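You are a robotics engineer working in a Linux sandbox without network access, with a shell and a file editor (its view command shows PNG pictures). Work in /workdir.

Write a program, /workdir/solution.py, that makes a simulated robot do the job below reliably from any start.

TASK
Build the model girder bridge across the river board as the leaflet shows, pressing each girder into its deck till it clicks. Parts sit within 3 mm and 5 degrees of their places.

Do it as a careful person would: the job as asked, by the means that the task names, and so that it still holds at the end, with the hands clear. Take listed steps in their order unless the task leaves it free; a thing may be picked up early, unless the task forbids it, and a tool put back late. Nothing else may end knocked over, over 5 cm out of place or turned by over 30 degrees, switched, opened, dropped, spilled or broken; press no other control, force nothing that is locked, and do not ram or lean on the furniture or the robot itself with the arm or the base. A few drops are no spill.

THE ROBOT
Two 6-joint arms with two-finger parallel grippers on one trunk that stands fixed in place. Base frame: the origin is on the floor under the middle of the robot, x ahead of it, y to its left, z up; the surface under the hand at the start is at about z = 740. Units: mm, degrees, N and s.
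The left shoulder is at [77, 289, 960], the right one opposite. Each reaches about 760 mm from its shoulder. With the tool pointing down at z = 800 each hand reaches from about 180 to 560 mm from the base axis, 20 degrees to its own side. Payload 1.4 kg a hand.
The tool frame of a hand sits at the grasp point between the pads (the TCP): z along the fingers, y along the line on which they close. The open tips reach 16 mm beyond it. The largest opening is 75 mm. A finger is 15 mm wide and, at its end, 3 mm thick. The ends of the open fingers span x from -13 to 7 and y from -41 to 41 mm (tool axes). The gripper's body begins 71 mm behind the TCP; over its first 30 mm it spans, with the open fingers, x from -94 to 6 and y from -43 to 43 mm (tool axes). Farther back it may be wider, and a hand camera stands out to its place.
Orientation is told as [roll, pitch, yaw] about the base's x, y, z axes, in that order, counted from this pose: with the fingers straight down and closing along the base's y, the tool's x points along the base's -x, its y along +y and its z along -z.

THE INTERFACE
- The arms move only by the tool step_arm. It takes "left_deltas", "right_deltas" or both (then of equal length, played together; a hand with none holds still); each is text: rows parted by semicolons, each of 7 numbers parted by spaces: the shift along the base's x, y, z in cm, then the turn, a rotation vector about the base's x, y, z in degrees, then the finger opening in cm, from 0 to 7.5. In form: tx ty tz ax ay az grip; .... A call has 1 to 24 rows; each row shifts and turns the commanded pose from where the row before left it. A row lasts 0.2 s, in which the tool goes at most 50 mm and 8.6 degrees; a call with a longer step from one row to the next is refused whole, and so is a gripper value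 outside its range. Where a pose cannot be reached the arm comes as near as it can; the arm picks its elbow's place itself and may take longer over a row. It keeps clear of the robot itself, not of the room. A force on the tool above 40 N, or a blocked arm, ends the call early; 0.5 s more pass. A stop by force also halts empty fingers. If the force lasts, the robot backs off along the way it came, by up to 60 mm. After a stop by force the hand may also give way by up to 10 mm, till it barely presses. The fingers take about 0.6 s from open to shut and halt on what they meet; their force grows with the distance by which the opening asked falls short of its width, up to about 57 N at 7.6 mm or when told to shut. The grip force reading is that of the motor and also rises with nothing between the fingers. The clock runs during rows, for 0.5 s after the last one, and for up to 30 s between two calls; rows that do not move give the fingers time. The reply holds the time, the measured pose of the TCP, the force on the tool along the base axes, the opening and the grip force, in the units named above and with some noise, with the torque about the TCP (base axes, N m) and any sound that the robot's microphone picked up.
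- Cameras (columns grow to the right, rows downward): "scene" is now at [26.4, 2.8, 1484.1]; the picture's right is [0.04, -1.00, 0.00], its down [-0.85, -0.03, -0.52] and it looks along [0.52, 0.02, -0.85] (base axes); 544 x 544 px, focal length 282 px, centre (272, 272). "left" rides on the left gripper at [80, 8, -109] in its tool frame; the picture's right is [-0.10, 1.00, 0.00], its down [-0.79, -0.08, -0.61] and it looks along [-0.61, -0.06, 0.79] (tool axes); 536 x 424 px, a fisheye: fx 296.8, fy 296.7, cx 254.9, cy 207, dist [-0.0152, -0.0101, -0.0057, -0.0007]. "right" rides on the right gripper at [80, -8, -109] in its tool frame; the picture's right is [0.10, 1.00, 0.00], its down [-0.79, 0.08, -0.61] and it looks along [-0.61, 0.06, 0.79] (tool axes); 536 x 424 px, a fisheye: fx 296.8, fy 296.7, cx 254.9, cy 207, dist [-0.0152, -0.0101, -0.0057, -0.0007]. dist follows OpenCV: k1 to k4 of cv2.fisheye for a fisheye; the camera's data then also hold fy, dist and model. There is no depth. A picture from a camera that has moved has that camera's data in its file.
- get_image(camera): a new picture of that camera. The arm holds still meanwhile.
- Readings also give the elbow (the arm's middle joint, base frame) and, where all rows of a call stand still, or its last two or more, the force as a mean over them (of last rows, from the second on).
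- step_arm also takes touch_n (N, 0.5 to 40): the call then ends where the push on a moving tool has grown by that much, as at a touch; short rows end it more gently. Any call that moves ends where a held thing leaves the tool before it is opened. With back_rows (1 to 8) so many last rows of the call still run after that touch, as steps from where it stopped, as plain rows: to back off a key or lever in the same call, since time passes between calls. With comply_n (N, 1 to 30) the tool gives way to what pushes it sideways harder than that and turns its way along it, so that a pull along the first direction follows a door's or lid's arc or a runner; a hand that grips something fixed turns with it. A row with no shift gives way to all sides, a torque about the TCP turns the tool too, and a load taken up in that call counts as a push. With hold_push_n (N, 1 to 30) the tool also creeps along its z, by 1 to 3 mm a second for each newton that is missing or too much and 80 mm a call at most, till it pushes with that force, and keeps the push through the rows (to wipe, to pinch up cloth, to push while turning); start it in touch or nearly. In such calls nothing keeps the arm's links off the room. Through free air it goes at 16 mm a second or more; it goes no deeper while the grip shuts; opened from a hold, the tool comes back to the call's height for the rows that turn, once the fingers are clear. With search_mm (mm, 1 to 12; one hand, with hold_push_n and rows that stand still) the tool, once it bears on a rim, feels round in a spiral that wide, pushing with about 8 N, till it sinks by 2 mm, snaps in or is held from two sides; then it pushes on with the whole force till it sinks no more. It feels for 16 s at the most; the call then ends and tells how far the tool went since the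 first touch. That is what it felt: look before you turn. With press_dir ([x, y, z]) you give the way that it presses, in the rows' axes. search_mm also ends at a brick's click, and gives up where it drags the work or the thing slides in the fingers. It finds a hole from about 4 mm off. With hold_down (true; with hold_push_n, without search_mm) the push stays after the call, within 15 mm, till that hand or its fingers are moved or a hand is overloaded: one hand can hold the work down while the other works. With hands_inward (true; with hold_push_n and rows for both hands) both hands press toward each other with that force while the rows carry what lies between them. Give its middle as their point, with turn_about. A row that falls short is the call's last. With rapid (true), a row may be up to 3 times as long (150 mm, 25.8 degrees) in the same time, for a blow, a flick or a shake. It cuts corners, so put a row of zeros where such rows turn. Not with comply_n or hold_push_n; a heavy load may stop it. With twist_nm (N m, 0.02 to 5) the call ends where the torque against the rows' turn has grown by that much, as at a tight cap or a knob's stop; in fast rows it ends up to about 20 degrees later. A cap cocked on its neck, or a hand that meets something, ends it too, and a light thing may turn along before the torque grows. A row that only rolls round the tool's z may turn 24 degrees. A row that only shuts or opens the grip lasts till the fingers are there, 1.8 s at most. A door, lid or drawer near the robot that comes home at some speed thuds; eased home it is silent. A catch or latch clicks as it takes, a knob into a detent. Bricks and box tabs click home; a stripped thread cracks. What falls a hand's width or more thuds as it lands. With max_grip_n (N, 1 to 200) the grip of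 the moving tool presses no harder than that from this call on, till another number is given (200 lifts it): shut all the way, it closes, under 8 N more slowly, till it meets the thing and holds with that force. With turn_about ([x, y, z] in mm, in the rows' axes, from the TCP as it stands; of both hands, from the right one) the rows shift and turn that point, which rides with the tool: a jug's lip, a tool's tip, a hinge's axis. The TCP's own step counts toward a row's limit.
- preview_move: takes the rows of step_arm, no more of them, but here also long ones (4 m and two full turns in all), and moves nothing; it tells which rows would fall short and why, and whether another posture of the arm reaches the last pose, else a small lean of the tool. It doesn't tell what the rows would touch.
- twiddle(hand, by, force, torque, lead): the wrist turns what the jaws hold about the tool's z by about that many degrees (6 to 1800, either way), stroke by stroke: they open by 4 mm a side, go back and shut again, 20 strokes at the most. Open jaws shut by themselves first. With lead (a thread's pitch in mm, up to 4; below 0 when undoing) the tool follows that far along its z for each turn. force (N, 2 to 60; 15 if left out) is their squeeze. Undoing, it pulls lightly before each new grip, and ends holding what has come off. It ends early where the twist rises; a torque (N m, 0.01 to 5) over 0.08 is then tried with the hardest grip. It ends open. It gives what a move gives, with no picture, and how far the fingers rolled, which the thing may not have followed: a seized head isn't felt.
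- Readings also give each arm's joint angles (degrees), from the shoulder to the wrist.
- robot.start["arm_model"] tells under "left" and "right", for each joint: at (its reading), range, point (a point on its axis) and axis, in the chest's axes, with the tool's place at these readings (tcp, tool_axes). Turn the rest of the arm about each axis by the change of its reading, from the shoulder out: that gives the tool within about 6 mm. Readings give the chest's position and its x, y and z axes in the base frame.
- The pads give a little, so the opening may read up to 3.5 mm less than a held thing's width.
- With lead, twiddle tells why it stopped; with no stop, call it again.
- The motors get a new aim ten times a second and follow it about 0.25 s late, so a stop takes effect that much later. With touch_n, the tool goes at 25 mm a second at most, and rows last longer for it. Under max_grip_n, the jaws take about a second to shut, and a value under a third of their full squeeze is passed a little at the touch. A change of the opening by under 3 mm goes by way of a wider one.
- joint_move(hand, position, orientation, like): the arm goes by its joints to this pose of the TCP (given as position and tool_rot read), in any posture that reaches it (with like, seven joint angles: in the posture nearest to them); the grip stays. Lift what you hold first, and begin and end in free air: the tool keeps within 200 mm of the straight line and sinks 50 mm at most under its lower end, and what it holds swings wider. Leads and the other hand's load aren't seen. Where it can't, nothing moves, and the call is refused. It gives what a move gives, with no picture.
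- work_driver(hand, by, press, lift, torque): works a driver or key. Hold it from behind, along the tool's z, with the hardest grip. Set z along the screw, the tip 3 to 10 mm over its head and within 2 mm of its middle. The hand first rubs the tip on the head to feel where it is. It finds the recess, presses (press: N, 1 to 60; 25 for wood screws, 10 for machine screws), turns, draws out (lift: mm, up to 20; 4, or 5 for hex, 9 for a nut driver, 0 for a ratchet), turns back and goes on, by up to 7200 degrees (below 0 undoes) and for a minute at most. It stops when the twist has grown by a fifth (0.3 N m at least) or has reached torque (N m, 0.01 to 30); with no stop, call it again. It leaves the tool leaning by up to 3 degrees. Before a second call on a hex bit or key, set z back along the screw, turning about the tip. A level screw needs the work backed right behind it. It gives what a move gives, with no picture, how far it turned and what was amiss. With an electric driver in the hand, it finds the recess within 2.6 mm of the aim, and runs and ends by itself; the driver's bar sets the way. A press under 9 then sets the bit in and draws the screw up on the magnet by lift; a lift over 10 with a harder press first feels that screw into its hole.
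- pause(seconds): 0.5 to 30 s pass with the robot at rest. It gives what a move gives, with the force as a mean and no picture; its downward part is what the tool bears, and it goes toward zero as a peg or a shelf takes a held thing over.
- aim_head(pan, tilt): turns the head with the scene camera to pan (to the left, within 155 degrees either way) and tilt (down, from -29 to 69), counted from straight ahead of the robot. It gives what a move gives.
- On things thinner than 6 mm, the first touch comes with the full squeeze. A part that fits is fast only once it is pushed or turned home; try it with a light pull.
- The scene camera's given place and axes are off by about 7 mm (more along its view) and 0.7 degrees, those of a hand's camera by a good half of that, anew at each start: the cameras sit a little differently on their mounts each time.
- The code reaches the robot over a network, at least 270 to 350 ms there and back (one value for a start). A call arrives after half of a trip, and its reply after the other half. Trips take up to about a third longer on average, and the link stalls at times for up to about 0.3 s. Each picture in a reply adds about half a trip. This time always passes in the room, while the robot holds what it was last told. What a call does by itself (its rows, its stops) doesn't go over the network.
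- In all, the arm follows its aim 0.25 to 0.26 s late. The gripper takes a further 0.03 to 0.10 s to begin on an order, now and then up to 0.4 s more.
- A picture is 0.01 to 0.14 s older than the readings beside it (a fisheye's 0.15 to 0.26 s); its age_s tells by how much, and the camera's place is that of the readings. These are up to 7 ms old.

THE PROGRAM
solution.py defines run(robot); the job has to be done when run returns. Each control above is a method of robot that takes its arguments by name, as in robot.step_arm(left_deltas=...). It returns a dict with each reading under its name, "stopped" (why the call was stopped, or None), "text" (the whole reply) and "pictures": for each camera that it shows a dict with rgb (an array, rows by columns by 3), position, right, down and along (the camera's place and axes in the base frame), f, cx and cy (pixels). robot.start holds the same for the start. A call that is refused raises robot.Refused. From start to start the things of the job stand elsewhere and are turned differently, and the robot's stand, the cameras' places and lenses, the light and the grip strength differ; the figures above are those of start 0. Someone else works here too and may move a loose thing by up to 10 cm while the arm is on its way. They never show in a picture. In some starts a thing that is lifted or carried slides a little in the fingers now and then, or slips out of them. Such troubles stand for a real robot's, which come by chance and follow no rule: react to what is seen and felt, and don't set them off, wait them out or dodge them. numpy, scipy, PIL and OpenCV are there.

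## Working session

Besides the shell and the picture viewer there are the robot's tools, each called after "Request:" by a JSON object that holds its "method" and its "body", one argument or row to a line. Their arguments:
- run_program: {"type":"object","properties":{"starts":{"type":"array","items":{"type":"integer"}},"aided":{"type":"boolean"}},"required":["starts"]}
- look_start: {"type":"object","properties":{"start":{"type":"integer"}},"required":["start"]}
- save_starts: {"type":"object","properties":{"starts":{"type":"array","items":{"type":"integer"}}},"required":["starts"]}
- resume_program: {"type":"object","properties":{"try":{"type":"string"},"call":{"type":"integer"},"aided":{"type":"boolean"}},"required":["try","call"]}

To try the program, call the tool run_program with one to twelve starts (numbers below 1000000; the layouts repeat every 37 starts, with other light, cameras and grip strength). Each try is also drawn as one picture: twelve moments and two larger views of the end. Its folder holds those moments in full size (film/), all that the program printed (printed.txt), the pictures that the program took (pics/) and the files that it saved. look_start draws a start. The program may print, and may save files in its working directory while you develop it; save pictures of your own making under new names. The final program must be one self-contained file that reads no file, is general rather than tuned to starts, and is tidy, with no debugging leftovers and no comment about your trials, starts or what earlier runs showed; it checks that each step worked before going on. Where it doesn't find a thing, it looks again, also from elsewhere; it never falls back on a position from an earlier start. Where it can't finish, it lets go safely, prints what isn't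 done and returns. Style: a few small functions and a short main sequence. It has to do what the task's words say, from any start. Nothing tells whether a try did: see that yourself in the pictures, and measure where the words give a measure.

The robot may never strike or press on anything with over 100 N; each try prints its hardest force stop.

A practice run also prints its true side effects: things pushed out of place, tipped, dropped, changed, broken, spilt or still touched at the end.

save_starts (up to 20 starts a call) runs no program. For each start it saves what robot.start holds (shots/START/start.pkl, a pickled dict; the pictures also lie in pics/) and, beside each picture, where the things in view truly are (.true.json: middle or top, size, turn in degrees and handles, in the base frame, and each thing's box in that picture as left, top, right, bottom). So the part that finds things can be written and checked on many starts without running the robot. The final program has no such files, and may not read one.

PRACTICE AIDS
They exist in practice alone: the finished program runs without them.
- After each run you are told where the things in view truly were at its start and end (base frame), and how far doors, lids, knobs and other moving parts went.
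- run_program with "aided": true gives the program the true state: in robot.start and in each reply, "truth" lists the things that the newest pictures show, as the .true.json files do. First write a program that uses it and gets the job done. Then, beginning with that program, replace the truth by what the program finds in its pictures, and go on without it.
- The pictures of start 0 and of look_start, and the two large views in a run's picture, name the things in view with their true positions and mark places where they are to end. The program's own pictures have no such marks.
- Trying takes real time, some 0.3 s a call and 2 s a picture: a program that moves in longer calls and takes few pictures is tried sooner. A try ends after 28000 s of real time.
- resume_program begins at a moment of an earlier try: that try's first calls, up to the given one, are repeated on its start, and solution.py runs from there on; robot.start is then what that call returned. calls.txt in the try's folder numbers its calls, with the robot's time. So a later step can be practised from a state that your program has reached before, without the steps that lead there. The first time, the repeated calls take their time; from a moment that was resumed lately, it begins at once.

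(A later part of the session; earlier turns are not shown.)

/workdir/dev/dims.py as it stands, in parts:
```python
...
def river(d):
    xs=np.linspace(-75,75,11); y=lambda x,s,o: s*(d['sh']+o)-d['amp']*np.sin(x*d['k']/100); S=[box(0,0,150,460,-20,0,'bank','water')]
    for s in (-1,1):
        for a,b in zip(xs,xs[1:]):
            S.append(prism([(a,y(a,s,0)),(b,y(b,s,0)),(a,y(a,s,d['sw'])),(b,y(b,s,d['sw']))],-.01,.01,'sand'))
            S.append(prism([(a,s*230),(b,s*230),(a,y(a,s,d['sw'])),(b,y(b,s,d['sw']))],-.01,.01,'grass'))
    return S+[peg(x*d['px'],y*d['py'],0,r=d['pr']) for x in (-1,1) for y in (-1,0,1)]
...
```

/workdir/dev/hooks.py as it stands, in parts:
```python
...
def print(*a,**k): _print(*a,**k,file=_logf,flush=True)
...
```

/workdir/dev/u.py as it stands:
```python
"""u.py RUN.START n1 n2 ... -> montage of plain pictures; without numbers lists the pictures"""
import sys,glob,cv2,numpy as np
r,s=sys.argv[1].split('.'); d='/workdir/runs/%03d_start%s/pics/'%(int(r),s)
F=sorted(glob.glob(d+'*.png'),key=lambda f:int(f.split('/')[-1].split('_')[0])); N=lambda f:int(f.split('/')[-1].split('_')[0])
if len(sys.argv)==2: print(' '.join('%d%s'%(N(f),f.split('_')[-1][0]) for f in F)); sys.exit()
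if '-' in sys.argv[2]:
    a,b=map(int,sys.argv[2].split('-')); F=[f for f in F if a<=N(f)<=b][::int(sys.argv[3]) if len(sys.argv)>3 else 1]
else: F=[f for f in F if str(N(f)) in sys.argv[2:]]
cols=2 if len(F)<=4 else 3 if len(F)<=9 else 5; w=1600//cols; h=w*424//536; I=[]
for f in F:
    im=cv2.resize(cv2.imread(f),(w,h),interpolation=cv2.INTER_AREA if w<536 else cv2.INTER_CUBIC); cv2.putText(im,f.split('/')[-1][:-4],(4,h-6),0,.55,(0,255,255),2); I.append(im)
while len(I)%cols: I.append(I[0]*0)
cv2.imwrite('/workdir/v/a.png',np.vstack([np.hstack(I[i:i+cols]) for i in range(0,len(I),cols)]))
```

Request:
{"method": "run_program", "body": {
  "starts": [1012,1013,1014,1015,1016,1017,1018,1019,1020,1021,1022,1023]
}}

```text
start 1012: the program ran to its end; ended at 1141 s after 559 calls; force stops 0; side effects: none; picture: runs/035_start1012/film.png
truly, at the start (base frame, mm): river board middle [501.0, -14.0, 755.0], turned -90.0 degrees; stone abutment middle [293.0, 438.0, 773.0], turned 68.0 degrees; stone abutment middle [476.0, 437.0, 776.0], turned 5.0 degrees; pointed pier footing middle [463.0, 283.0, 760.0], turned -115.0 degrees; stone pier middle [589.0, 339.0, 762.0], turned 139.0 degrees; top bracing middle [242.0, -95.0, 757.0], turned -90.0 degrees; top bracing middle [242.0, 55.0, 757.0], turned -90.0 degrees; bridge deck middle [328.0, -128.0, 760.0], turned -90.0 degrees; bridge deck middle [267.0, 263.0, 753.0], turned -118.0 degrees; lattice girder middle [348.0, -391.0, 787.0], turned -87.0 degrees; lattice girder middle [398.0, -388.0, 787.0], turned -87.0 degrees; lattice girder middle [448.0, -386.0, 787.0], turned -87.0 degrees; lattice girder middle [498.0, -383.0, 787.0], turned -87.0 degrees; masonry board middle [395.0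, 320.0, 743.0], turned -90.0 degrees; girder board middle [423.0, -387.0, 750.0], turned -87.0 degrees; deck board middle [285.0, -20.0, 746.0], turned -90.0 degrees
truly, at the end (base frame, mm): river board middle [501.0, -14.0, 755.0], turned -90.0 degrees; stone abutment middle [501.0, 168.0, 793.0], turned 90.0 degrees; stone abutment middle [501.0, -196.0, 793.0], turned -90.0 degrees; pointed pier footing middle [501.0, -14.0, 774.0], turned -90.0 degrees; stone pier middle [502.0, -14.0, 802.0], turned 91.0 degrees; top bracing middle [501.0, -106.0, 896.0], turned 90.0 degrees; top bracing middle [501.0, 76.0, 896.0], turned 90.0 degrees; bridge deck middle [502.0, -106.0, 823.0], turned -90.0 degrees; bridge deck middle [502.0, 77.0, 823.0], turned 90.0 degrees; lattice girder middle [525.0, -106.0, 859.0], turned 90.0 degrees; lattice girder middle [525.0, 77.0, 859.0], turned 90.0 degrees; lattice girder middle [478.0, 77.0, 859.0], turned 90.0 degrees; lattice girder middle [478.0, -106.0, 859.0], turned 90.0 degrees; girder board middle [423.0, -387.0, 750.0], turned -87.0 degrees; masonry board middle [395.0, 320.0, 743.0], turned -90.0 degrees
Trying again: the bracing is not where it was.
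The bridge is built.

start 1013: the program ran to its end; ended at 1424 s after 721 calls; force stops 0; side effects: none; picture: runs/035_start1013/film.png
truly, at the start (base frame, mm): river board middle [583.0, -14.0, 755.0], turned -94.0 degrees; stone abutment middle [324.0, 379.0, 773.0], turned -165.0 degrees; stone abutment middle [664.0, 290.0, 773.0], turned -147.0 degrees; pointed pier footing middle [436.0, 319.0, 760.0], turned 32.0 degrees; stone pier middle [567.0, 482.0, 762.0], turned -57.0 degrees; top bracing middle [350.0, -98.0, 757.0], turned -89.0 degrees; top bracing middle [347.0, 52.0, 757.0], turned -89.0 degrees; bridge deck middle [436.0, -130.0, 760.0], turned -89.0 degrees; bridge deck middle [432.0, 86.0, 760.0], turned -89.0 degrees; lattice girder middle [442.0, -397.0, 787.0], turned -79.0 degrees; lattice girder middle [491.0, -388.0, 787.0], turned -79.0 degrees; lattice girder middle [540.0, -379.0, 787.0], turned -79.0 degrees; lattice girder middle [589.0, -369.0, 787.0], turned -79.0 degrees; deck board middle [391.0, -22.0, 746.0], turned -89.0 degrees; masonry board middle [488.0, 335.0, 743.0], turned -91.0 degrees; girder board middle [516.0, -383.0, 750.0], turned -79.0 degrees
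truly, at the end (base frame, mm): river board middle [552.0, -15.0, 755.0], turned -92.0 degrees; stone abutment middle [545.0, -196.0, 793.0], turned -92.0 degrees; stone abutment middle [559.0, 167.0, 793.0], turned 88.0 degrees; pointed pier footing middle [552.0, -15.0, 774.0], turned 88.0 degrees; stone pier middle [552.0, -14.0, 802.0], turned -92.0 degrees; top bracing middle [549.0, -105.0, 896.0], turned -92.0 degrees; top bracing middle [556.0, 76.0, 896.0], turned -92.0 degrees; bridge deck middle [548.0, -106.0, 823.0], turned -92.0 degrees; bridge deck middle [556.0, 77.0, 823.0], turned -92.0 degrees; lattice girder middle [579.0, 76.0, 859.0], turned 88.0 degrees; lattice girder middle [572.0, -107.0, 859.0], turned 88.0 degrees; lattice girder middle [532.0, 78.0, 859.0], turned 88.0 degrees; lattice girder middle [525.0, -105.0, 859.0], turned 88.0 degrees; masonry board middle [488.0, 335.0, 743.0], turned -91.0 degrees; girder board middle [497.0, -385.0, 750.0], turned -78.0 degrees
The bridge is built.

start 1014: the program ran to its end; ended at 1088 s after 552 calls; force stops 0; side effects: none; picture: runs/035_start1014/film.png
truly, at the start (base frame, mm): river board middle [483.0, 79.0, 755.0], turned -86.0 degrees; stone abutment middle [467.0, 418.0, 779.0], turned -111.0 degrees; stone abutment middle [552.0, 580.0, 773.0], turned -150.0 degrees; pointed pier footing middle [293.0, 331.0, 759.0], turned 97.0 degrees; stone pier middle [218.0, 471.0, 762.0], turned -150.0 degrees; top bracing middle [242.0, 5.0, 757.0], turned -90.0 degrees; top bracing middle [242.0, 155.0, 757.0], turned -90.0 degrees; bridge deck middle [328.0, -28.0, 760.0], turned -90.0 degrees; bridge deck middle [328.0, 188.0, 760.0], turned -90.0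 degrees; lattice girder middle [338.0, -304.0, 787.0], turned -106.0 degrees; lattice girder middle [386.0, -318.0, 787.0], turned -106.0 degrees; lattice girder middle [434.0, -332.0, 787.0], turned -106.0 degrees; lattice girder middle [482.0, -345.0, 787.0], turned -106.0 degrees; deck board middle [285.0, 80.0, 746.0], turned -90.0 degrees; girder board middle [410.0, -325.0, 750.0], turned -106.0 degrees; masonry board middle [395.0, 420.0, 743.0], turned -90.0 degrees
truly, at the end (base frame, mm): river board middle [483.0, 79.0, 755.0], turned -86.0 degrees; stone abutment middle [496.0, -103.0, 793.0], turned -85.0 degrees; stone abutment middle [469.0, 260.0, 793.0], turned 94.0 degrees; pointed pier footing middle [483.0, 78.0, 774.0], turned 94.0 degrees; stone pier middle [483.0, 78.0, 802.0], turned 94.0 degrees; top bracing middle [489.0, -15.0, 896.0], turned -86.0 degrees; top bracing middle [477.0, 170.0, 896.0], turned 94.0 degrees; bridge deck middle [489.0, -14.0, 823.0], turned -86.0 degrees; bridge deck middle [477.0, 169.0, 823.0], turned -86.0 degrees; lattice girder middle [500.0, 171.0, 859.0], turned -86.0 degrees; lattice girder middle [453.0, 168.0, 859.0], turned -86.0 degrees; lattice girder middle [466.0, -16.0, 859.0], turned -86.0 degrees; lattice girder middle [513.0, -12.0, 859.0], turned -86.0 degrees; masonry board middle [395.0, 420.0, 743.0], turned -90.0 degrees; girder board middle [410.0, -325.0, 750.0], turned -106.0 degrees; deck board middle [285.0, 80.0, 746.0], turned -90.0 degrees
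The bridge is built.

start 1015: the program ran to its end; ended at 1421 s after 713 calls; force stops 0; side effects: none; picture: runs/035_start1015/film.png
truly, at the start (base frame, mm): river board middle [584.0, -23.0, 755.0], turned -91.0 degrees; stone abutment middle [677.0, 277.0, 773.0], turned 84.0 degrees; stone abutment middle [539.0, 442.0, 777.0], turned 179.0 degrees; pointed pier footing middle [371.0, 456.0, 754.0], turned -97.0 degrees; stone pier middle [419.0, 259.0, 768.0], turned -151.0 degrees; top bracing middle [342.0, -95.0, 757.0], turned -90.0 degrees; top bracing middle [342.0, 55.0, 757.0], turned -90.0 degrees; bridge deck middle [306.0, -287.0, 751.0], turned 94.0 degrees; bridge deck middle [428.0, 88.0, 760.0], turned -90.0 degrees; lattice girder middle [445.0, -379.0, 787.0], turned -105.0 degrees; lattice girder middle [493.0, -393.0, 787.0], turned -105.0 degrees; lattice girder middle [541.0, -406.0, 787.0], turned -105.0 degrees; lattice girder middle [589.0, -419.0, 787.0], turned -105.0 degrees; deck board middle [385.0, -20.0, 746.0], turned -90.0 degrees; girder board middle [517.0, -399.0, 750.0], turned -105.0 degrees; masonry board middle [483.0, 333.0, 743.0], turned -87.0 degrees
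truly, at the end (base frame, mm): river board middle [551.0, -22.0, 755.0], turned -91.0 degrees; stone abutment middle [554.0, 160.0, 793.0], turned 89.0 degrees; stone abutment middle [549.0, -205.0, 793.0], turned -91.0 degrees; pointed pier footing middle [552.0, -22.0, 774.0], turned -91.0 degrees; stone pier middle [552.0, -23.0, 802.0], turned -91.0 degrees; top bracing middle [551.0, -114.0, 896.0], turned -91.0 degrees; top bracing middle [553.0, 69.0, 896.0], turned -90.0 degrees; bridge deck middle [551.0, -115.0, 823.0], turned -91.0 degrees; bridge deck middle [553.0, 69.0, 823.0], turned -91.0 degrees; lattice girder middle [574.0, -115.0, 859.0], turned -91.0 degrees; lattice girder middle [576.0, 69.0, 859.0], turned -91.0 degrees; lattice girder middle [529.0, 69.0, 859.0], turned -90.0 degrees; lattice girder middle [527.0, -114.0, 859.0], turned -91.0 degrees; girder board middle [485.0, -402.0, 750.0], turned -106.0 degrees; masonry board middle [483.0, 333.0, 743.0], turned -87.0 degrees
Trying again: the left arm was stopped in row 24 (left hand): the held thing left the tool; the commanded pose is now the measured one.
Trying again: the left wrist cannot turn so far.
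The bridge is built.

start 1016: the program ran to its end; ended at 1331 s after 685 calls; force stops 0; side effects: none; picture: runs/035_start1016/film.png
truly, at the start (base frame, mm): river board middle [591.0, -12.0, 755.0], turned -90.0 degrees; stone abutment middle [641.0, 490.0, 773.0], turned 33.0 degrees; stone abutment middle [402.0, 422.0, 777.0], turned 19.0 degrees; pointed pier footing middle [389.0, 279.0, 760.0], turned 51.0 degrees; stone pier middle [548.0, 495.0, 762.0], turned 99.0 degrees; top bracing middle [336.0, -92.0, 757.0], turned -92.0 degrees; top bracing middle [342.0, 58.0, 757.0], turned -92.0 degrees; bridge deck middle [421.0, -166.0, 760.0], turned -93.0 degrees; bridge deck middle [429.0, 87.0, 760.0], turned -92.0 degrees; lattice girder middle [448.0, -419.0, 787.0], turned -82.0 degrees; lattice girder middle [498.0, -412.0, 787.0], turned -82.0 degrees; lattice girder middle [547.0, -405.0, 787.0], turned -82.0 degrees; lattice girder middle [597.0, -398.0, 787.0], turned -82.0 degrees; masonry board middle [495.0, 320.0, 743.0], turned -90.0 degrees; girder board middle [523.0, -409.0, 750.0], turned -82.0 degrees
truly, at the end (base frame, mm): river board middle [564.0, -13.0, 755.0], turned -92.0 degrees; stone abutment middle [569.0, 169.0, 793.0], turned 89.0 degrees; stone abutment middle [559.0, -194.0, 793.0], turned -92.0 degrees; pointed pier footing middle [564.0, -13.0, 774.0], turned 89.0 degrees; stone pier middle [563.0, -13.0, 802.0], turned 89.0 degrees; top bracing middle [561.0, -104.0, 896.0], turned 89.0 degrees; top bracing middle [565.0, 78.0, 896.0], turned -92.0 degrees; bridge deck middle [566.0, 79.0, 823.0], turned -92.0 degrees; bridge deck middle [561.0, -104.0, 823.0], turned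 -91.0 degrees; lattice girder middle [584.0, -105.0, 859.0], turned 89.0 degrees; lattice girder middle [589.0, 78.0, 859.0], turned 88.0 degrees; lattice girder middle [542.0, 80.0, 859.0], turned 88.0 degrees; lattice girder middle [537.0, -104.0, 859.0], turned 89.0 degrees; girder board middle [491.0, -412.0, 750.0], turned -81.0 degrees; masonry board middle [495.0, 320.0, 743.0], turned -90.0 degrees
The bridge is built.

start 1017: the program ran to its end; ended at 1177 s after 558 calls; force stops 0; side effects: none; picture: runs/035_start1017/film.png
truly, at the start (base frame, mm): river board middle [488.0, -24.0, 755.0], turned -90.0 degrees; stone abutment middle [452.0, 247.0, 779.0], turned 91.0 degrees; stone abutment middle [524.0, 480.0, 773.0], turned 140.0 degrees; pointed pier footing middle [275.0, 410.0, 754.0], turned 113.0 degrees; stone pier middle [495.0, 368.0, 768.0], turned -107.0 degrees; top bracing middle [264.0, -98.0, 757.0], turned -86.0 degrees; top bracing middle [255.0, 51.0, 757.0], turned -86.0 degrees; bridge deck middle [352.0, -126.0, 760.0], turned -86.0 degrees; bridge deck middle [339.0, 90.0, 760.0], turned -86.0 degrees; lattice girder middle [347.0, -399.0, 787.0], turned -85.0 degrees; lattice girder middle [397.0, -395.0, 787.0], turned -85.0 degrees; lattice girder middle [447.0, -391.0, 787.0], turned -85.0 degrees; lattice girder middle [497.0, -387.0, 787.0], turned -85.0 degrees; masonry board middle [389.0, 308.0, 743.0], turned -87.0 degrees; girder board middle [422.0, -393.0, 750.0], turned -85.0 degrees; deck board middle [303.0, -21.0, 746.0], turned -86.0 degrees
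truly, at the end (base frame, mm): river board middle [488.0, -24.0, 755.0], turned -90.0 degrees; stone abutment middle [489.0, 157.0, 793.0], turned 90.0 degrees; stone abutment middle [487.0, -207.0, 793.0], turned -90.0 degrees; pointed pier footing middle [488.0, -24.0, 774.0], turned 90.0 degrees; stone pier middle [488.0, -25.0, 802.0], turned -90.0 degrees; top bracing middle [488.0, -115.0, 896.0], turned 90.0 degrees; top bracing middle [490.0, 67.0, 896.0], turned -90.0 degrees; bridge deck middle [489.0, 67.0, 823.0], turned -90.0 degrees; bridge deck middle [488.0, -116.0, 823.0], turned -90.0 degrees; lattice girder middle [511.0, -116.0, 859.0], turned 90.0 degrees; lattice girder middle [513.0, 67.0, 859.0], turned 90.0 degrees; lattice girder middle [466.0, 68.0, 859.0], turned 90.0 degrees; lattice girder middle [464.0, -116.0, 859.0], turned 90.0 degrees; girder board middle [422.0, -393.0, 750.0], turned -85.0 degrees; masonry board middle [389.0, 308.0, 743.0], turned -87.0 degrees
Trying again: the left arm was stopped in row 8 (left hand): the held thing left the tool; the commanded pose is now the measured one.
Trying again: the footing is not where it was.
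The bridge is built.

start 1018: the program ran to its end; ended at 1443 s after 743 calls; force stops 0; side effects: none; picture: runs/035_start1018/film.png
truly, at the start (base frame, mm): river board middle [589.0, -78.0, 755.0], turned -90.0 degrees; stone abutment middle [578.0, 284.0, 779.0], turned -48.0 degrees; stone abutment middle [494.0, 235.0, 779.0], turned -180.0 degrees; pointed pier footing middle [593.0, 419.0, 754.0], turned -47.0 degrees; stone pier middle [381.0, 189.0, 768.0], turned 65.0 degrees; top bracing middle [344.0, -151.0, 757.0], turned -85.0 degrees; top bracing middle [331.0, -2.0, 757.0], turned -85.0 degrees; bridge deck middle [450.0, -190.0, 760.0], turned 94.0 degrees; bridge deck middle [414.0, 39.0, 760.0], turned -85.0 degrees; lattice girder middle [452.0, -431.0, 787.0], turned -86.0 degrees; lattice girder middle [501.0, -427.0, 787.0], turned -86.0 degrees; lattice girder middle [551.0, -424.0, 787.0], turned -86.0 degrees; lattice girder middle [601.0, -421.0, 787.0], turned -86.0 degrees; masonry board middle [495.0, 255.0, 743.0], turned -90.0 degrees; girder board middle [526.0, -426.0, 750.0], turned -86.0 degrees
truly, at the end (base frame, mm): river board middle [555.0, -75.0, 755.0], turned -90.0 degrees; stone abutment middle [556.0, -257.0, 793.0], turned -90.0 degrees; stone abutment middle [556.0, 107.0, 793.0], turned 90.0 degrees; pointed pier footing middle [556.0, -75.0, 774.0], turned -90.0 degrees; stone pier middle [556.0, -75.0, 802.0], turned 90.0 degrees; top bracing middle [557.0, -166.0, 896.0], turned -90.0 degrees; top bracing middle [557.0, 18.0, 896.0], turned -90.0 degrees; bridge deck middle [557.0, -166.0, 823.0], turned -90.0 degrees; bridge deck middle [557.0, 18.0, 823.0], turned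 -90.0 degrees; lattice girder middle [580.0, 18.0, 859.0], turned 90.0 degrees; lattice girder middle [580.0, -166.0, 859.0], turned 90.0 degrees; lattice girder middle [533.0, 18.0, 859.0], turned 90.0 degrees; lattice girder middle [533.0, -166.0, 859.0], turned 90.0 degrees; girder board middle [500.0, -430.0, 750.0], turned -86.0 degrees; masonry board middle [495.0, 255.0, 743.0], turned -90.0 degrees; deck board middle [372.0, -72.0, 746.0], turned -87.0 degrees
Trying again: the abutment is not where it was.
Trying again: the abutment is not where it was.
Trying again: the abutment is not where it was.
The bridge is built.

start 1019: the program ran to its end; ended at 1440 s after 786 calls; force stops 0; side effects: none; picture: runs/035_start1019/film.png
truly, at the start (base frame, mm): river board middle [587.0, 40.0, 755.0], turned -88.0 degrees; stone abutment middle [661.0, 412.0, 773.0], turned -164.0 degrees; stone abutment middle [563.0, 468.0, 777.0], turned -27.0 degrees; pointed pier footing middle [463.0, 391.0, 760.0], turned -24.0 degrees; stone pier middle [361.0, 334.0, 767.0], turned -104.0 degrees; top bracing middle [342.0, -45.0, 757.0], turned -90.0 degrees; top bracing middle [342.0, 105.0, 757.0], turned -90.0 degrees; bridge deck middle [428.0, -78.0, 760.0], turned -90.0 degrees; bridge deck middle [428.0, 138.0, 760.0], turned -90.0 degrees; lattice girder middle [444.0, -358.0, 787.0], turned -100.0 degrees; lattice girder middle [493.0, -367.0, 787.0], turned -100.0 degrees; lattice girder middle [542.0, -375.0, 787.0], turned -100.0 degrees; lattice girder middle [592.0, -383.0, 787.0], turned -100.0 degrees; deck board middle [385.0, 30.0, 746.0], turned -90.0 degrees; masonry board middle [495.0, 370.0, 743.0], turned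 -90.0 degrees; girder board middle [518.0, -371.0, 750.0], turned -100.0 degrees
truly, at the end (base frame, mm): river board middle [557.0, 38.0, 755.0], turned -87.0 degrees; stone abutment middle [546.0, 219.0, 793.0], turned 93.0 degrees; stone abutment middle [568.0, -143.0, 793.0], turned -86.0 degrees; pointed pier footing middle [557.0, 38.0, 774.0], turned -86.0 degrees; stone pier middle [557.0, 37.0, 802.0], turned -86.0 degrees; top bracing middle [562.0, -54.0, 896.0], turned -87.0 degrees; top bracing middle [551.0, 128.0, 896.0], turned -87.0 degrees; bridge deck middle [562.0, -54.0, 823.0], turned -86.0 degrees; bridge deck middle [551.0, 129.0, 823.0], turned -87.0 degrees; lattice girder middle [585.0, -52.0, 859.0], turned -86.0 degrees; lattice girder middle [574.0, 130.0, 859.0], turned -87.0 degrees; lattice girder middle [539.0, -55.0, 859.0], turned 94.0 degrees; lattice girder middle [527.0, 128.0, 859.0], turned 93.0 degrees; masonry board middle [495.0, 370.0, 743.0], turned -90.0 degrees; girder board middle [490.0, -369.0, 750.0], turned -99.0 degrees
The bridge is built.

start 1020: the program ran to its end; ended at 1711 s after 930 calls; force stops 0; side effects: none; picture: runs/035_start1020/film.png
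truly, at the start (base frame, mm): river board middle [638.0, 34.0, 755.0], turned -91.0 degrees; stone abutment middle [376.0, 326.0, 773.0], turned 83.0 degrees; stone abutment middle [673.0, 439.0, 778.0], turned 156.0 degrees; pointed pier footing middle [566.0, 326.0, 760.0], turned 68.0 degrees; stone pier middle [536.0, 430.0, 768.0], turned 0.0 degrees; top bracing middle [406.0, -40.0, 757.0], turned -93.0 degrees; top bracing middle [413.0, 110.0, 757.0], turned -93.0 degrees; bridge deck middle [490.0, -77.0, 760.0], turned -93.0 degrees; bridge deck middle [500.0, 139.0, 760.0], turned -93.0 degrees; lattice girder middle [490.0, -331.0, 787.0], turned -90.0 degrees; lattice girder middle [540.0, -332.0, 787.0], turned -90.0 degrees; lattice girder middle [590.0, -332.0, 787.0], turned -90.0 degrees; lattice girder middle [640.0, -332.0, 787.0], turned -90.0 degrees; deck board middle [452.0, 33.0, 746.0], turned -93.0 degrees; girder board middle [565.0, -332.0, 750.0], turned -90.0 degrees; masonry board middle [545.0, 370.0, 743.0], turned -90.0 degrees
truly, at the end (base frame, mm): river board middle [605.0, 36.0, 755.0], turned -91.0 degrees; stone abutment middle [600.0, -145.0, 793.0], turned -91.0 degrees; stone abutment middle [608.0, 218.0, 793.0], turned 89.0 degrees; pointed pier footing middle [604.0, 36.0, 774.0], turned 88.0 degrees; stone pier middle [604.0, 36.0, 802.0], turned -92.0 degrees; top bracing middle [601.0, -55.0, 896.0], turned -91.0 degrees; top bracing middle [605.0, 128.0, 896.0], turned -91.0 degrees; bridge deck middle [601.0, -55.0, 823.0], turned -91.0 degrees; bridge deck middle [605.0, 128.0, 823.0], turned -91.0 degrees; lattice girder middle [629.0, 127.0, 859.0], turned -91.0 degrees; lattice girder middle [625.0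, -56.0, 859.0], turned 89.0 degrees; lattice girder middle [582.0, 128.0, 859.0], turned 89.0 degrees; lattice girder middle [578.0, -55.0, 859.0], turned 89.0 degrees; masonry board middle [545.0, 370.0, 743.0], turned -90.0 degrees; girder board middle [544.0, -334.0, 750.0], turned -90.0 degrees
The bridge is built.

start 1021: the program ran to its end; ended at 1066 s after 546 calls; force stops 0; side effects: none; picture: runs/035_start1021/film.png
truly, at the start (base frame, mm): river board middle [530.0, 75.0, 755.0], turned -89.0 degrees; stone abutment middle [517.0, 373.0, 779.0], turned -90.0 degrees; stone abutment middle [337.0, 451.0, 779.0], turned 8.0 degrees; pointed pier footing middle [414.0, 391.0, 760.0], turned -176.0 degrees; stone pier middle [377.0, 568.0, 762.0], turned -150.0 degrees; top bracing middle [290.0, 2.0, 757.0], turned -89.0 degrees; top bracing middle [288.0, 152.0, 757.0], turned -89.0 degrees; bridge deck middle [381.0, -55.0, 760.0], turned -101.0 degrees; bridge deck middle [373.0, 186.0, 760.0], turned -89.0 degrees; lattice girder middle [387.0, -292.0, 787.0], turned -89.0 degrees; lattice girder middle [436.0, -291.0, 787.0], turned -89.0 degrees; lattice girder middle [486.0, -291.0, 787.0], turned -89.0 degrees; lattice girder middle [536.0, -290.0, 787.0], turned -89.0 degrees; deck board middle [332.0, 77.0, 746.0], turned -89.0 degrees; girder board middle [461.0, -291.0, 750.0], turned -89.0 degrees; masonry board middle [445.0, 420.0, 743.0], turned -90.0 degrees
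truly, at the end (base frame, mm): river board middle [530.0, 75.0, 755.0], turned -89.0 degrees; stone abutment middle [535.0, -107.0, 793.0], turned -89.0 degrees; stone abutment middle [526.0, 257.0, 793.0], turned 91.0 degrees; pointed pier footing middle [531.0, 75.0, 774.0], turned 91.0 degrees; stone pier middle [531.0, 75.0, 802.0], turned 92.0 degrees; top bracing middle [534.0, -16.0, 896.0], turned -89.0 degrees; top bracing middle [528.0, 166.0, 896.0], turned 92.0 degrees; bridge deck middle [533.0, -17.0, 823.0], turned -89.0 degrees; bridge deck middle [528.0, 166.0, 823.0], turned -88.0 degrees; lattice girder middle [552.0, 167.0, 859.0], turned -88.0 degrees; lattice girder middle [557.0, -16.0, 859.0], turned -89.0 degrees; lattice girder middle [505.0, 165.0, 859.0], turned -88.0 degrees; lattice girder middle [510.0, -17.0, 859.0], turned -89.0 degrees; masonry board middle [445.0, 420.0, 743.0], turned -90.0 degrees; girder board middle [462.0, -291.0, 750.0], turned -89.0 degrees; deck board middle [332.0, 77.0, 746.0], turned -89.0 degrees
The bridge is built.

start 1022: the program ran to its end; ended at 1176 s after 595 calls; force stops 0; side effects: none; picture: runs/035_start1022/film.png
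truly, at the start (base frame, mm): river board middle [482.0, -33.0, 755.0], turned -89.0 degrees; stone abutment middle [385.0, 443.0, 776.0], turned 76.0 degrees; stone abutment middle [606.0, 403.0, 773.0], turned -171.0 degrees; pointed pier footing middle [375.0, 303.0, 760.0], turned -161.0 degrees; stone pier middle [259.0, 391.0, 766.0], turned 17.0 degrees; top bracing middle [242.0, -95.0, 757.0], turned -90.0 degrees; top bracing middle [242.0, 55.0, 757.0], turned -90.0 degrees; bridge deck middle [328.0, -128.0, 760.0], turned -90.0 degrees; bridge deck middle [328.0, 88.0, 760.0], turned -90.0 degrees; lattice girder middle [347.0, -387.0, 787.0], turned -91.0 degrees; lattice girder middle [397.0, -388.0, 787.0], turned -91.0 degrees; lattice girder middle [447.0, -389.0, 787.0], turned -91.0 degrees; lattice girder middle [497.0, -390.0, 787.0], turned -91.0 degrees; deck board middle [285.0, -20.0, 746.0], turned -90.0 degrees; girder board middle [422.0, -388.0, 750.0], turned -91.0 degrees; masonry board middle [398.0, 335.0, 743.0], turned -87.0 degrees
truly, at the end (base frame, mm): river board middle [482.0, -33.0, 755.0], turned -89.0 degrees; stone abutment middle [485.0, -216.0, 793.0], turned -89.0 degrees; stone abutment middle [479.0, 148.0, 793.0], turned 91.0 degrees; pointed pier footing middle [482.0, -34.0, 774.0], turned -89.0 degrees; stone pier middle [482.0, -34.0, 802.0], turned -89.0 degrees; top bracing middle [481.0, 59.0, 896.0], turned -88.0 degrees; top bracing middle [484.0, -126.0, 896.0], turned -89.0 degrees; bridge deck middle [480.0, 58.0, 823.0], turned -89.0 degrees; bridge deck middle [484.0, -126.0, 823.0], turned -89.0 degrees; lattice girder middle [508.0, -125.0, 859.0], turned 91.0 degrees; lattice girder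 middle [504.0, 59.0, 859.0], turned 91.0 degrees; lattice girder middle [457.0, 58.0, 859.0], turned 91.0 degrees; lattice girder middle [461.0, -126.0, 859.0], turned 91.0 degrees; girder board middle [422.0, -388.0, 750.0], turned -91.0 degrees; masonry board middle [398.0, 335.0, 743.0], turned -87.0 degrees
The bridge is built.

start 1023: the program ran to its end; ended at 1541 s after 828 calls; force stops 0; side effects: none; picture: runs/035_start1023/film.png
truly, at the start (base frame, mm): river board middle [626.0, 29.0, 755.0], turned 89.0 degrees; stone abutment middle [711.0, 394.0, 773.0], turned -169.0 degrees; stone abutment middle [389.0, 339.0, 760.0], turned 179.0 degrees; pointed pier footing middle [524.0, 394.0, 760.0], turned -165.0 degrees; stone pier middle [381.0, 442.0, 762.0], turned 171.0 degrees; top bracing middle [392.0, -45.0, 757.0], turned -90.0 degrees; top bracing middle [392.0, 105.0, 757.0], turned -90.0 degrees; bridge deck middle [478.0, -78.0, 760.0], turned -90.0 degrees; bridge deck middle [478.0, 138.0, 760.0], turned -90.0 degrees; lattice girder middle [494.0, -364.0, 787.0], turned -85.0 degrees; lattice girder middle [544.0, -359.0, 787.0], turned -85.0 degrees; lattice girder middle [594.0, -354.0, 787.0], turned -85.0 degrees; lattice girder middle [644.0, -350.0, 787.0], turned -85.0 degrees; masonry board middle [545.0, 370.0, 743.0], turned -90.0 degrees; girder board middle [569.0, -357.0, 750.0], turned -85.0 degrees
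truly, at the end (base frame, mm): river board middle [597.0, 28.0, 755.0], turned 91.0 degrees; stone abutment middle [593.0, 209.0, 793.0], turned 91.0 degrees; stone abutment middle [600.0, -154.0, 793.0], turned -89.0 degrees; pointed pier footing middle [596.0, 27.0, 774.0], turned -89.0 degrees; stone pier middle [596.0, 27.0, 802.0], turned 91.0 degrees; top bracing middle [597.0, -64.0, 896.0], turned -89.0 degrees; top bracing middle [594.0, 118.0, 896.0], turned -89.0 degrees; bridge deck middle [597.0, -64.0, 823.0], turned -89.0 degrees; bridge deck middle [594.0, 119.0, 823.0], turned -89.0 degrees; lattice girder middle [617.0, 119.0, 859.0], turned 91.0 degrees; lattice girder middle [621.0, -64.0, 859.0], turned 91.0 degrees; lattice girder middle [570.0, 119.0, 859.0], turned 91.0 degrees; lattice girder middle [574.0, -65.0, 859.0], turned 91.0 degrees; masonry board middle [545.0, 370.0, 743.0], turned -90.0 degrees; girder board middle [540.0, -357.0, 750.0], turned -85.0 degrees
The bridge is built.
```

```bash
cd /workdir; cat > dev/meas.py <<'E'
import numpy as np
# river(x,y,yaw) | abutments, footing, pier, bracings, decks, girders (x,y,yaw)
R={1012:"501,-14,-90 501,168,90 501,-196,-90 501,-14,-90 502,-14,91 501,-106,90 501,76,90 502,-106,-90 502,77,90 525,-106,90 525,77,90 478,77,90 478,-106,90",
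1013:"552,-15,-92 545,-196,-92 559,167,88 552,-15,88 552,-14,-92 549,-105,-92 556,76,-92 548,-106,-92 556,77,-92 579,76,88 572,-107,88 532,78,88 525,-105,88",
1014:"483,79,-86 496,-103,-85 469,260,94 483,78,94 483,78,94 489,-15,-86 477,170,94 489,-14,-86 477,169,-86 500,171,-86 453,168,-86 466,-16,-86 513,-12,-86",
1015:"551,-22,-91 554,160,89 549,-205,-91 552,-22,-91 552,-23,-91 551,-114,-91 553,69,-90 551,-115,-91 553,69,-91 574,-115,-91 576,69,-91 529,69,-90 527,-114,-91",
1016:"564,-13,-92 569,169,89 559,-194,-92 564,-13,89 563,-13,89 561,-104,89 565,78,-92 566,79,-92 561,-104,-91 584,-105,89 589,78,88 542,80,88 537,-104,89",
1017:"488,-24,-90 489,157,90 487,-207,-90 488,-24,90 488,-25,-90 488,-115,90 490,67,-90 489,67,-90 488,-116,-90 511,-116,90 513,67,90 466,68,90 464,-116,90",
1018:"555,-75,-90 556,-257,-90 556,107,90 556,-75,-90 556,-75,90 557,-166,-90 557,18,-90 557,-166,-90 557,18,-90 580,18,90 580,-166,90 533,18,90 533,-166,90",
1019:"557,38,-87 546,219,93 568,-143,-86 557,38,-86 557,37,-86 562,-54,-87 551,128,-87 562,-54,-86 551,129,-87 585,-52,-86 574,130,-87 539,-55,94 527,128,93",
1020:"605,36,-91 600,-145,-91 608,218,89 604,36,88 604,36,-92 601,-55,-91 605,128,-91 601,-55,-91 605,128,-91 629,127,-91 625,-56,89 582,128,89 578,-55,89",
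1021:"530,75,-89 535,-107,-89 526,257,91 531,75,91 531,75,92 534,-16,-89 528,166,92 533,-17,-89 528,166,-88 552,167,-88 557,-16,-89 505,165,-88 510,-17,-89",
1022:"482,-33,-89 485,-216,-89 479,148,91 482,-34,-89 482,-34,-89 481,59,-88 484,-126,-89 480,58,-89 484,-126,-89 508,-125,91 504,59,91 457,58,91 461,-126,91",
1023:"597,28,91 593,209,91 600,-154,-89 596,27,-89 596,27,91 597,-64,-89 594,118,-89 597,-64,-89 594,119,-89 617,119,91 621,-64,91 570,119,91 574,-65,91"}
W=[(0,182)]*2+[(0,0)]*2+[(0,91.8)]*4+[(23.5,91.8)]*4
for s,t in R.items():
    A=np.array([x.split(',') for x in t.split()],float); d=A[1,:2]-A[2,:2]; a=np.arctan2(d[1],d[0]); u=np.array([[np.sin(a),-np.cos(a)],[np.cos(a),np.sin(a)]])
    L=np.abs((A[1:,:2]-A[0,:2])@u.T); e=np.linalg.norm(L-W,axis=1); y=np.abs((A[1:,2]-A[0,2]+90)%180-90)
    print(s,'worst %.1f mm, %.0f deg'%(e.max(),y.max()),'line vs river %.1f'%((np.degrees(a)-A[0,2]+90)%180-90))
E
python dev/meas.py; for s in 1012 1015 1017 1018; do python dev/u.py 35.$s | wc -w; done
```

```text
1012 worst 1.8 mm, 1 deg line vs river 0.0
1013 worst 1.8 mm, 0 deg line vs river -0.2
1014 worst 2.6 mm, 1 deg line vs river 0.3
1015 worst 1.7 mm, 1 deg line vs river 0.2
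1016 worst 1.7 mm, 1 deg line vs river 0.4
1017 worst 1.7 mm, 0 deg line vs river -0.3
1018 worst 2.3 mm, 0 deg line vs river 0.0
1019 worst 1.7 mm, 1 deg line vs river 0.5
1020 worst 2.1 mm, 1 deg line vs river -0.3
1021 worst 1.9 mm, 1 deg line vs river 0.4
1022 worst 1.3 mm, 1 deg line vs river -0.1
1023 worst 2.2 mm, 0 deg line vs river 0.1
149
195
151
208
```

View /workdir/runs/035_start1015/film.png

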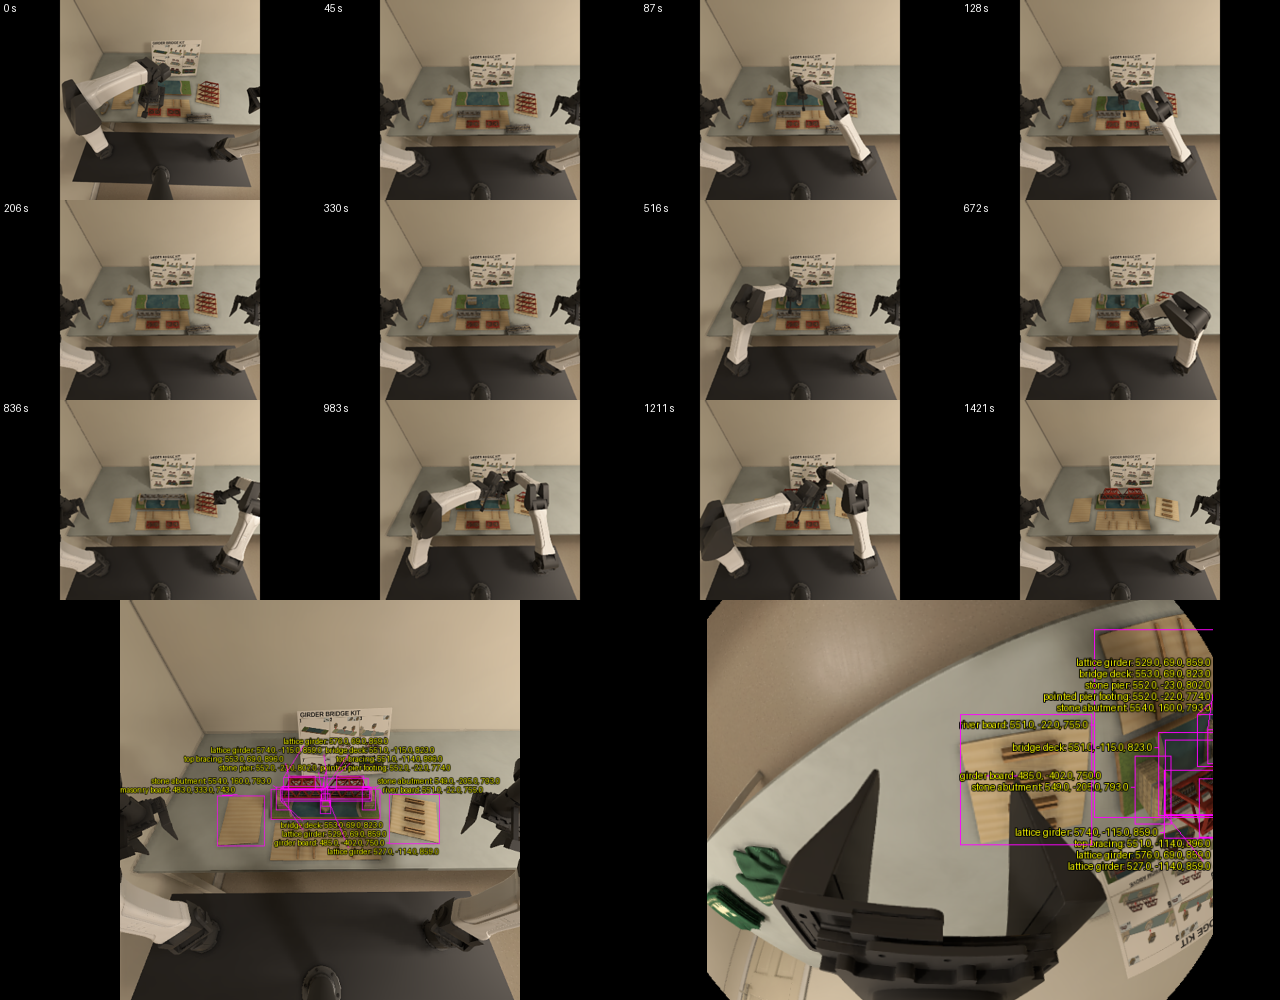

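View /workdir/runs/035_start1018/film.png

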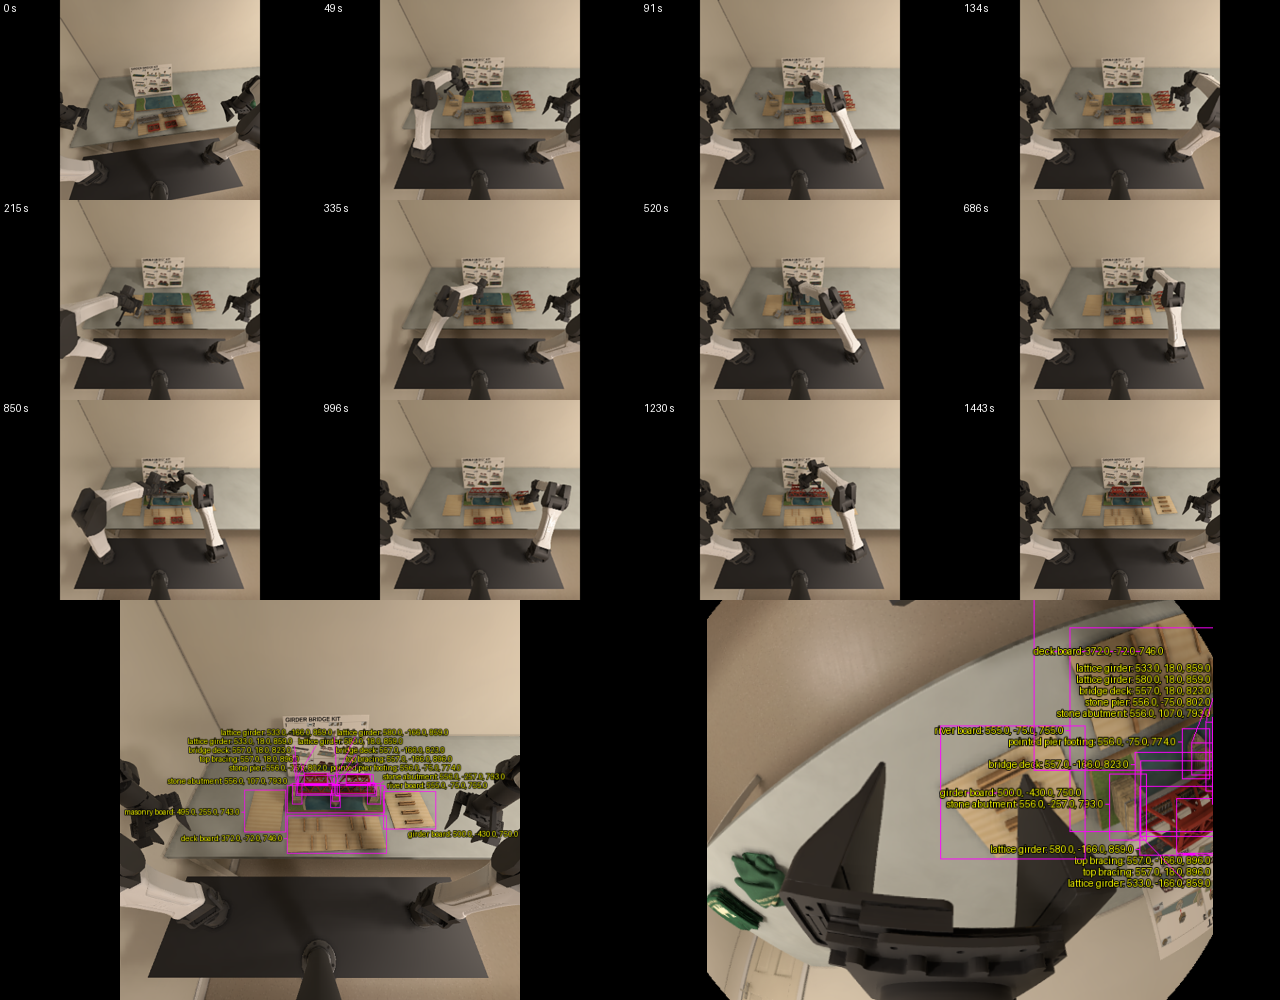

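```bash
cd /workdir; python dev/u.py 35.1018 | cut -c1-700; head -330 runs/035_start1018/calls.txt | awk '{printf "%s:%s:%s ", $1,$2,substr($4,1,1)}' | fold -w 200 | tail -14; python dev/u.py 35.1018 40-110 3
```

```text
0s 0l 0r 5s 9r 13r 17r 20r 27l 31l 35l 38l 44s 48r 50r 53r 58r 60r 63r 65r 67r 70r 72r 74r 77r 79r 81r 84r 86r 88r 91r 93r 95r 103r 106r 110r 114r 120l 126r 132l 136l 139l 143l 147l 150l 153l 157l 159l 161l 167l 170l 173l 178l 184l 191l 193l 198l 204l 211l 213l 218l 224l 232l 235l 240l 242l 248l 252l 255l 257l 263l 268l 272l 275l 277l 281l 284l 287l 292l 297l 305r 307r 310r 315r 318r 320r 325r 330r 336l 338l 340l 344l 347l 350l 355l 360l 368r 370r 374r 378r 381r 383r 388r 394r 397r 399r 401r 405r 413l 415l 416r 421l 426l 434r 438r 441r 445r 450l 453l 454r 459l 464l 469r 471r 474r 483l 485l 486r 491l 498l 503r 505r 508r 518l 522l 525l 527l 539r 541r 542l 548r 554r 561r 563r 565r 571r 573r 575
8:166.8:p 99:171.6:s 100:172.0:p 101:175.9:s 102:176.2:g 103:178.0:p 104:181.8:s 105:182.2:p 106:187.2:s 107:187.6:g 108:189.5:p 109:192.9:s 110:193.3:g 111:200.5:p 112:203.0:s 113:203.3:g 114:206.2:p
 115:208.2:s 116:208.5:g 117:211.5:p 118:214.8:s 119:215.1:g 120:217.3:p 121:219.5:s 122:219.9:g 123:221.4:p 124:223.9:s 125:224.3:g 126:229.2:p 127:231.9:s 128:232.2:g 129:236.1:s 130:236.4:g 131:238
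.3:s 132:238.6:g 133:240.2:s 134:241.5:s 135:244.5:s 136:246.2:s 137:246.5:g 138:247.3:p 139:250.7:s 140:251.1:g 141:255.1:s 142:255.4:g 143:257.6:s 144:258.8:s 145:260.0:s 146:262.9:s 147:263.2:g 148
:265.5:s 149:266.8:s 150:268.8:s 151:270.8:s 152:271.2:g 153:275.4:s 154:277.1:s 155:279.6:s 156:283.3:p 157:285.0:s 158:285.3:g 159:289.2:s 160:289.6:g 161:292.0:s 162:293.2:s 163:294.4:s 164:296.3:s
 165:296.6:g 166:298.9:s 167:300.9:s 168:302.9:s 169:304.9:s 170:305.2:g 171:309.3:s 172:310.8:s 173:312.9:s 174:316.8:p 175:318.4:s 176:318.8:g 177:322.8:s 178:323.1:g 179:325.2:s 180:326.4:s 181:328
.1:s 182:330.3:s 183:330.6:g 184:333.0:s 185:334.8:s 186:336.9:s 187:338.9:s 188:339.3:g 189:345.4:s 190:346.6:s 191:348.6:s 192:350.7:s 193:351.1:p 194:355.8:s 195:356.1:g 196:364.2:p 197:365.8:s 198
:366.1:g 199:376.7:p 200:382.3:s 201:386.2:s 202:386.5:g 203:394.6:s 204:395.0:g 205:396.8:s 206:398.1:s 207:399.3:s 208:400.5:s 209:400.8:g 210:402.5:s 211:405.3:s 212:407.0:s 213:407.3:g 214:408.1:p
 215:413.1:s 216:413.4:g 217:416.8:s 218:417.1:g 219:419.0:s 220:420.3:s 221:421.5:s 222:424.3:s 223:424.7:g 224:426.6:s 225:427.9:s 226:429.9:s 227:432.0:s 228:432.3:g 229:437.7:p 230:441.1:s 231:441
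.6:g 232:444.3:s 233:445.6:s 234:445.9:g 235:447.8:s 236:448.1:g 237:449.7:s 238:452.7:s 239:454.4:s 240:454.7:g 241:455.7:p 242:460.9:s 243:461.2:g 244:465.2:s 245:465.5:g 246:467.6:s 247:469.3:s 248
:470.6:s 249:474.1:s 250:474.4:g 251:476.7:s 252:478.6:s 253:480.6:s 254:482.8:s 255:483.1:g 256:488.1:p 257:493.7:s 258:495.9:s 259:496.3:p 260:502.1:s 261:503.3:s 262:503.6:g 263:507.9:s 264:508.3:g
 265:510.2:s 266:511.4:s 267:511.7:g 268:513.4:s 269:516.9:s 270:519.9:s 271:520.2:g 272:521.0:p 273:524.6:s 274:525.0:g 275:528.9:s 276:529.2:g 277:531.4:s 278:532.9:s 279:534.1:s 280:536.9:s 281:537
.2:g 282:540.0:s 283:541.5:s 284:543.5:s 285:545.6:s 286:545.9:g 287:551.8:p 288:555.8:s 289:556.1:p 290:560.2:s 291:560.5:g 292:564.0:s 293:564.3:g 294:566.2:s 295:566.5:g 296:568.1:s 297:571.0:s 298
:572.7:s 299:573.0:g 300:574.0:p 301:578.6:s 302:579.0:g 303:583.1:s 304:583.5:g 305:586.0:s 306:587.2:s 307:588.5:s 308:590.3:s 309:590.7:g 310:593.0:s 311:594.3:s 312:596.3:s 313:598.4:s 314:598.7:g
 315:600.3:p 316:605.9:s 317:607.2:s 318:607.5:p 319:613.2:s 320:614.6:s 321:615.0:g 322:618.5:s 323:618.8:g 324:620.6:s 325:621.8:s 326:623.1:s 327:623.4:g 328:625.0:s 329:627.9:s 330:629.5:s 
```

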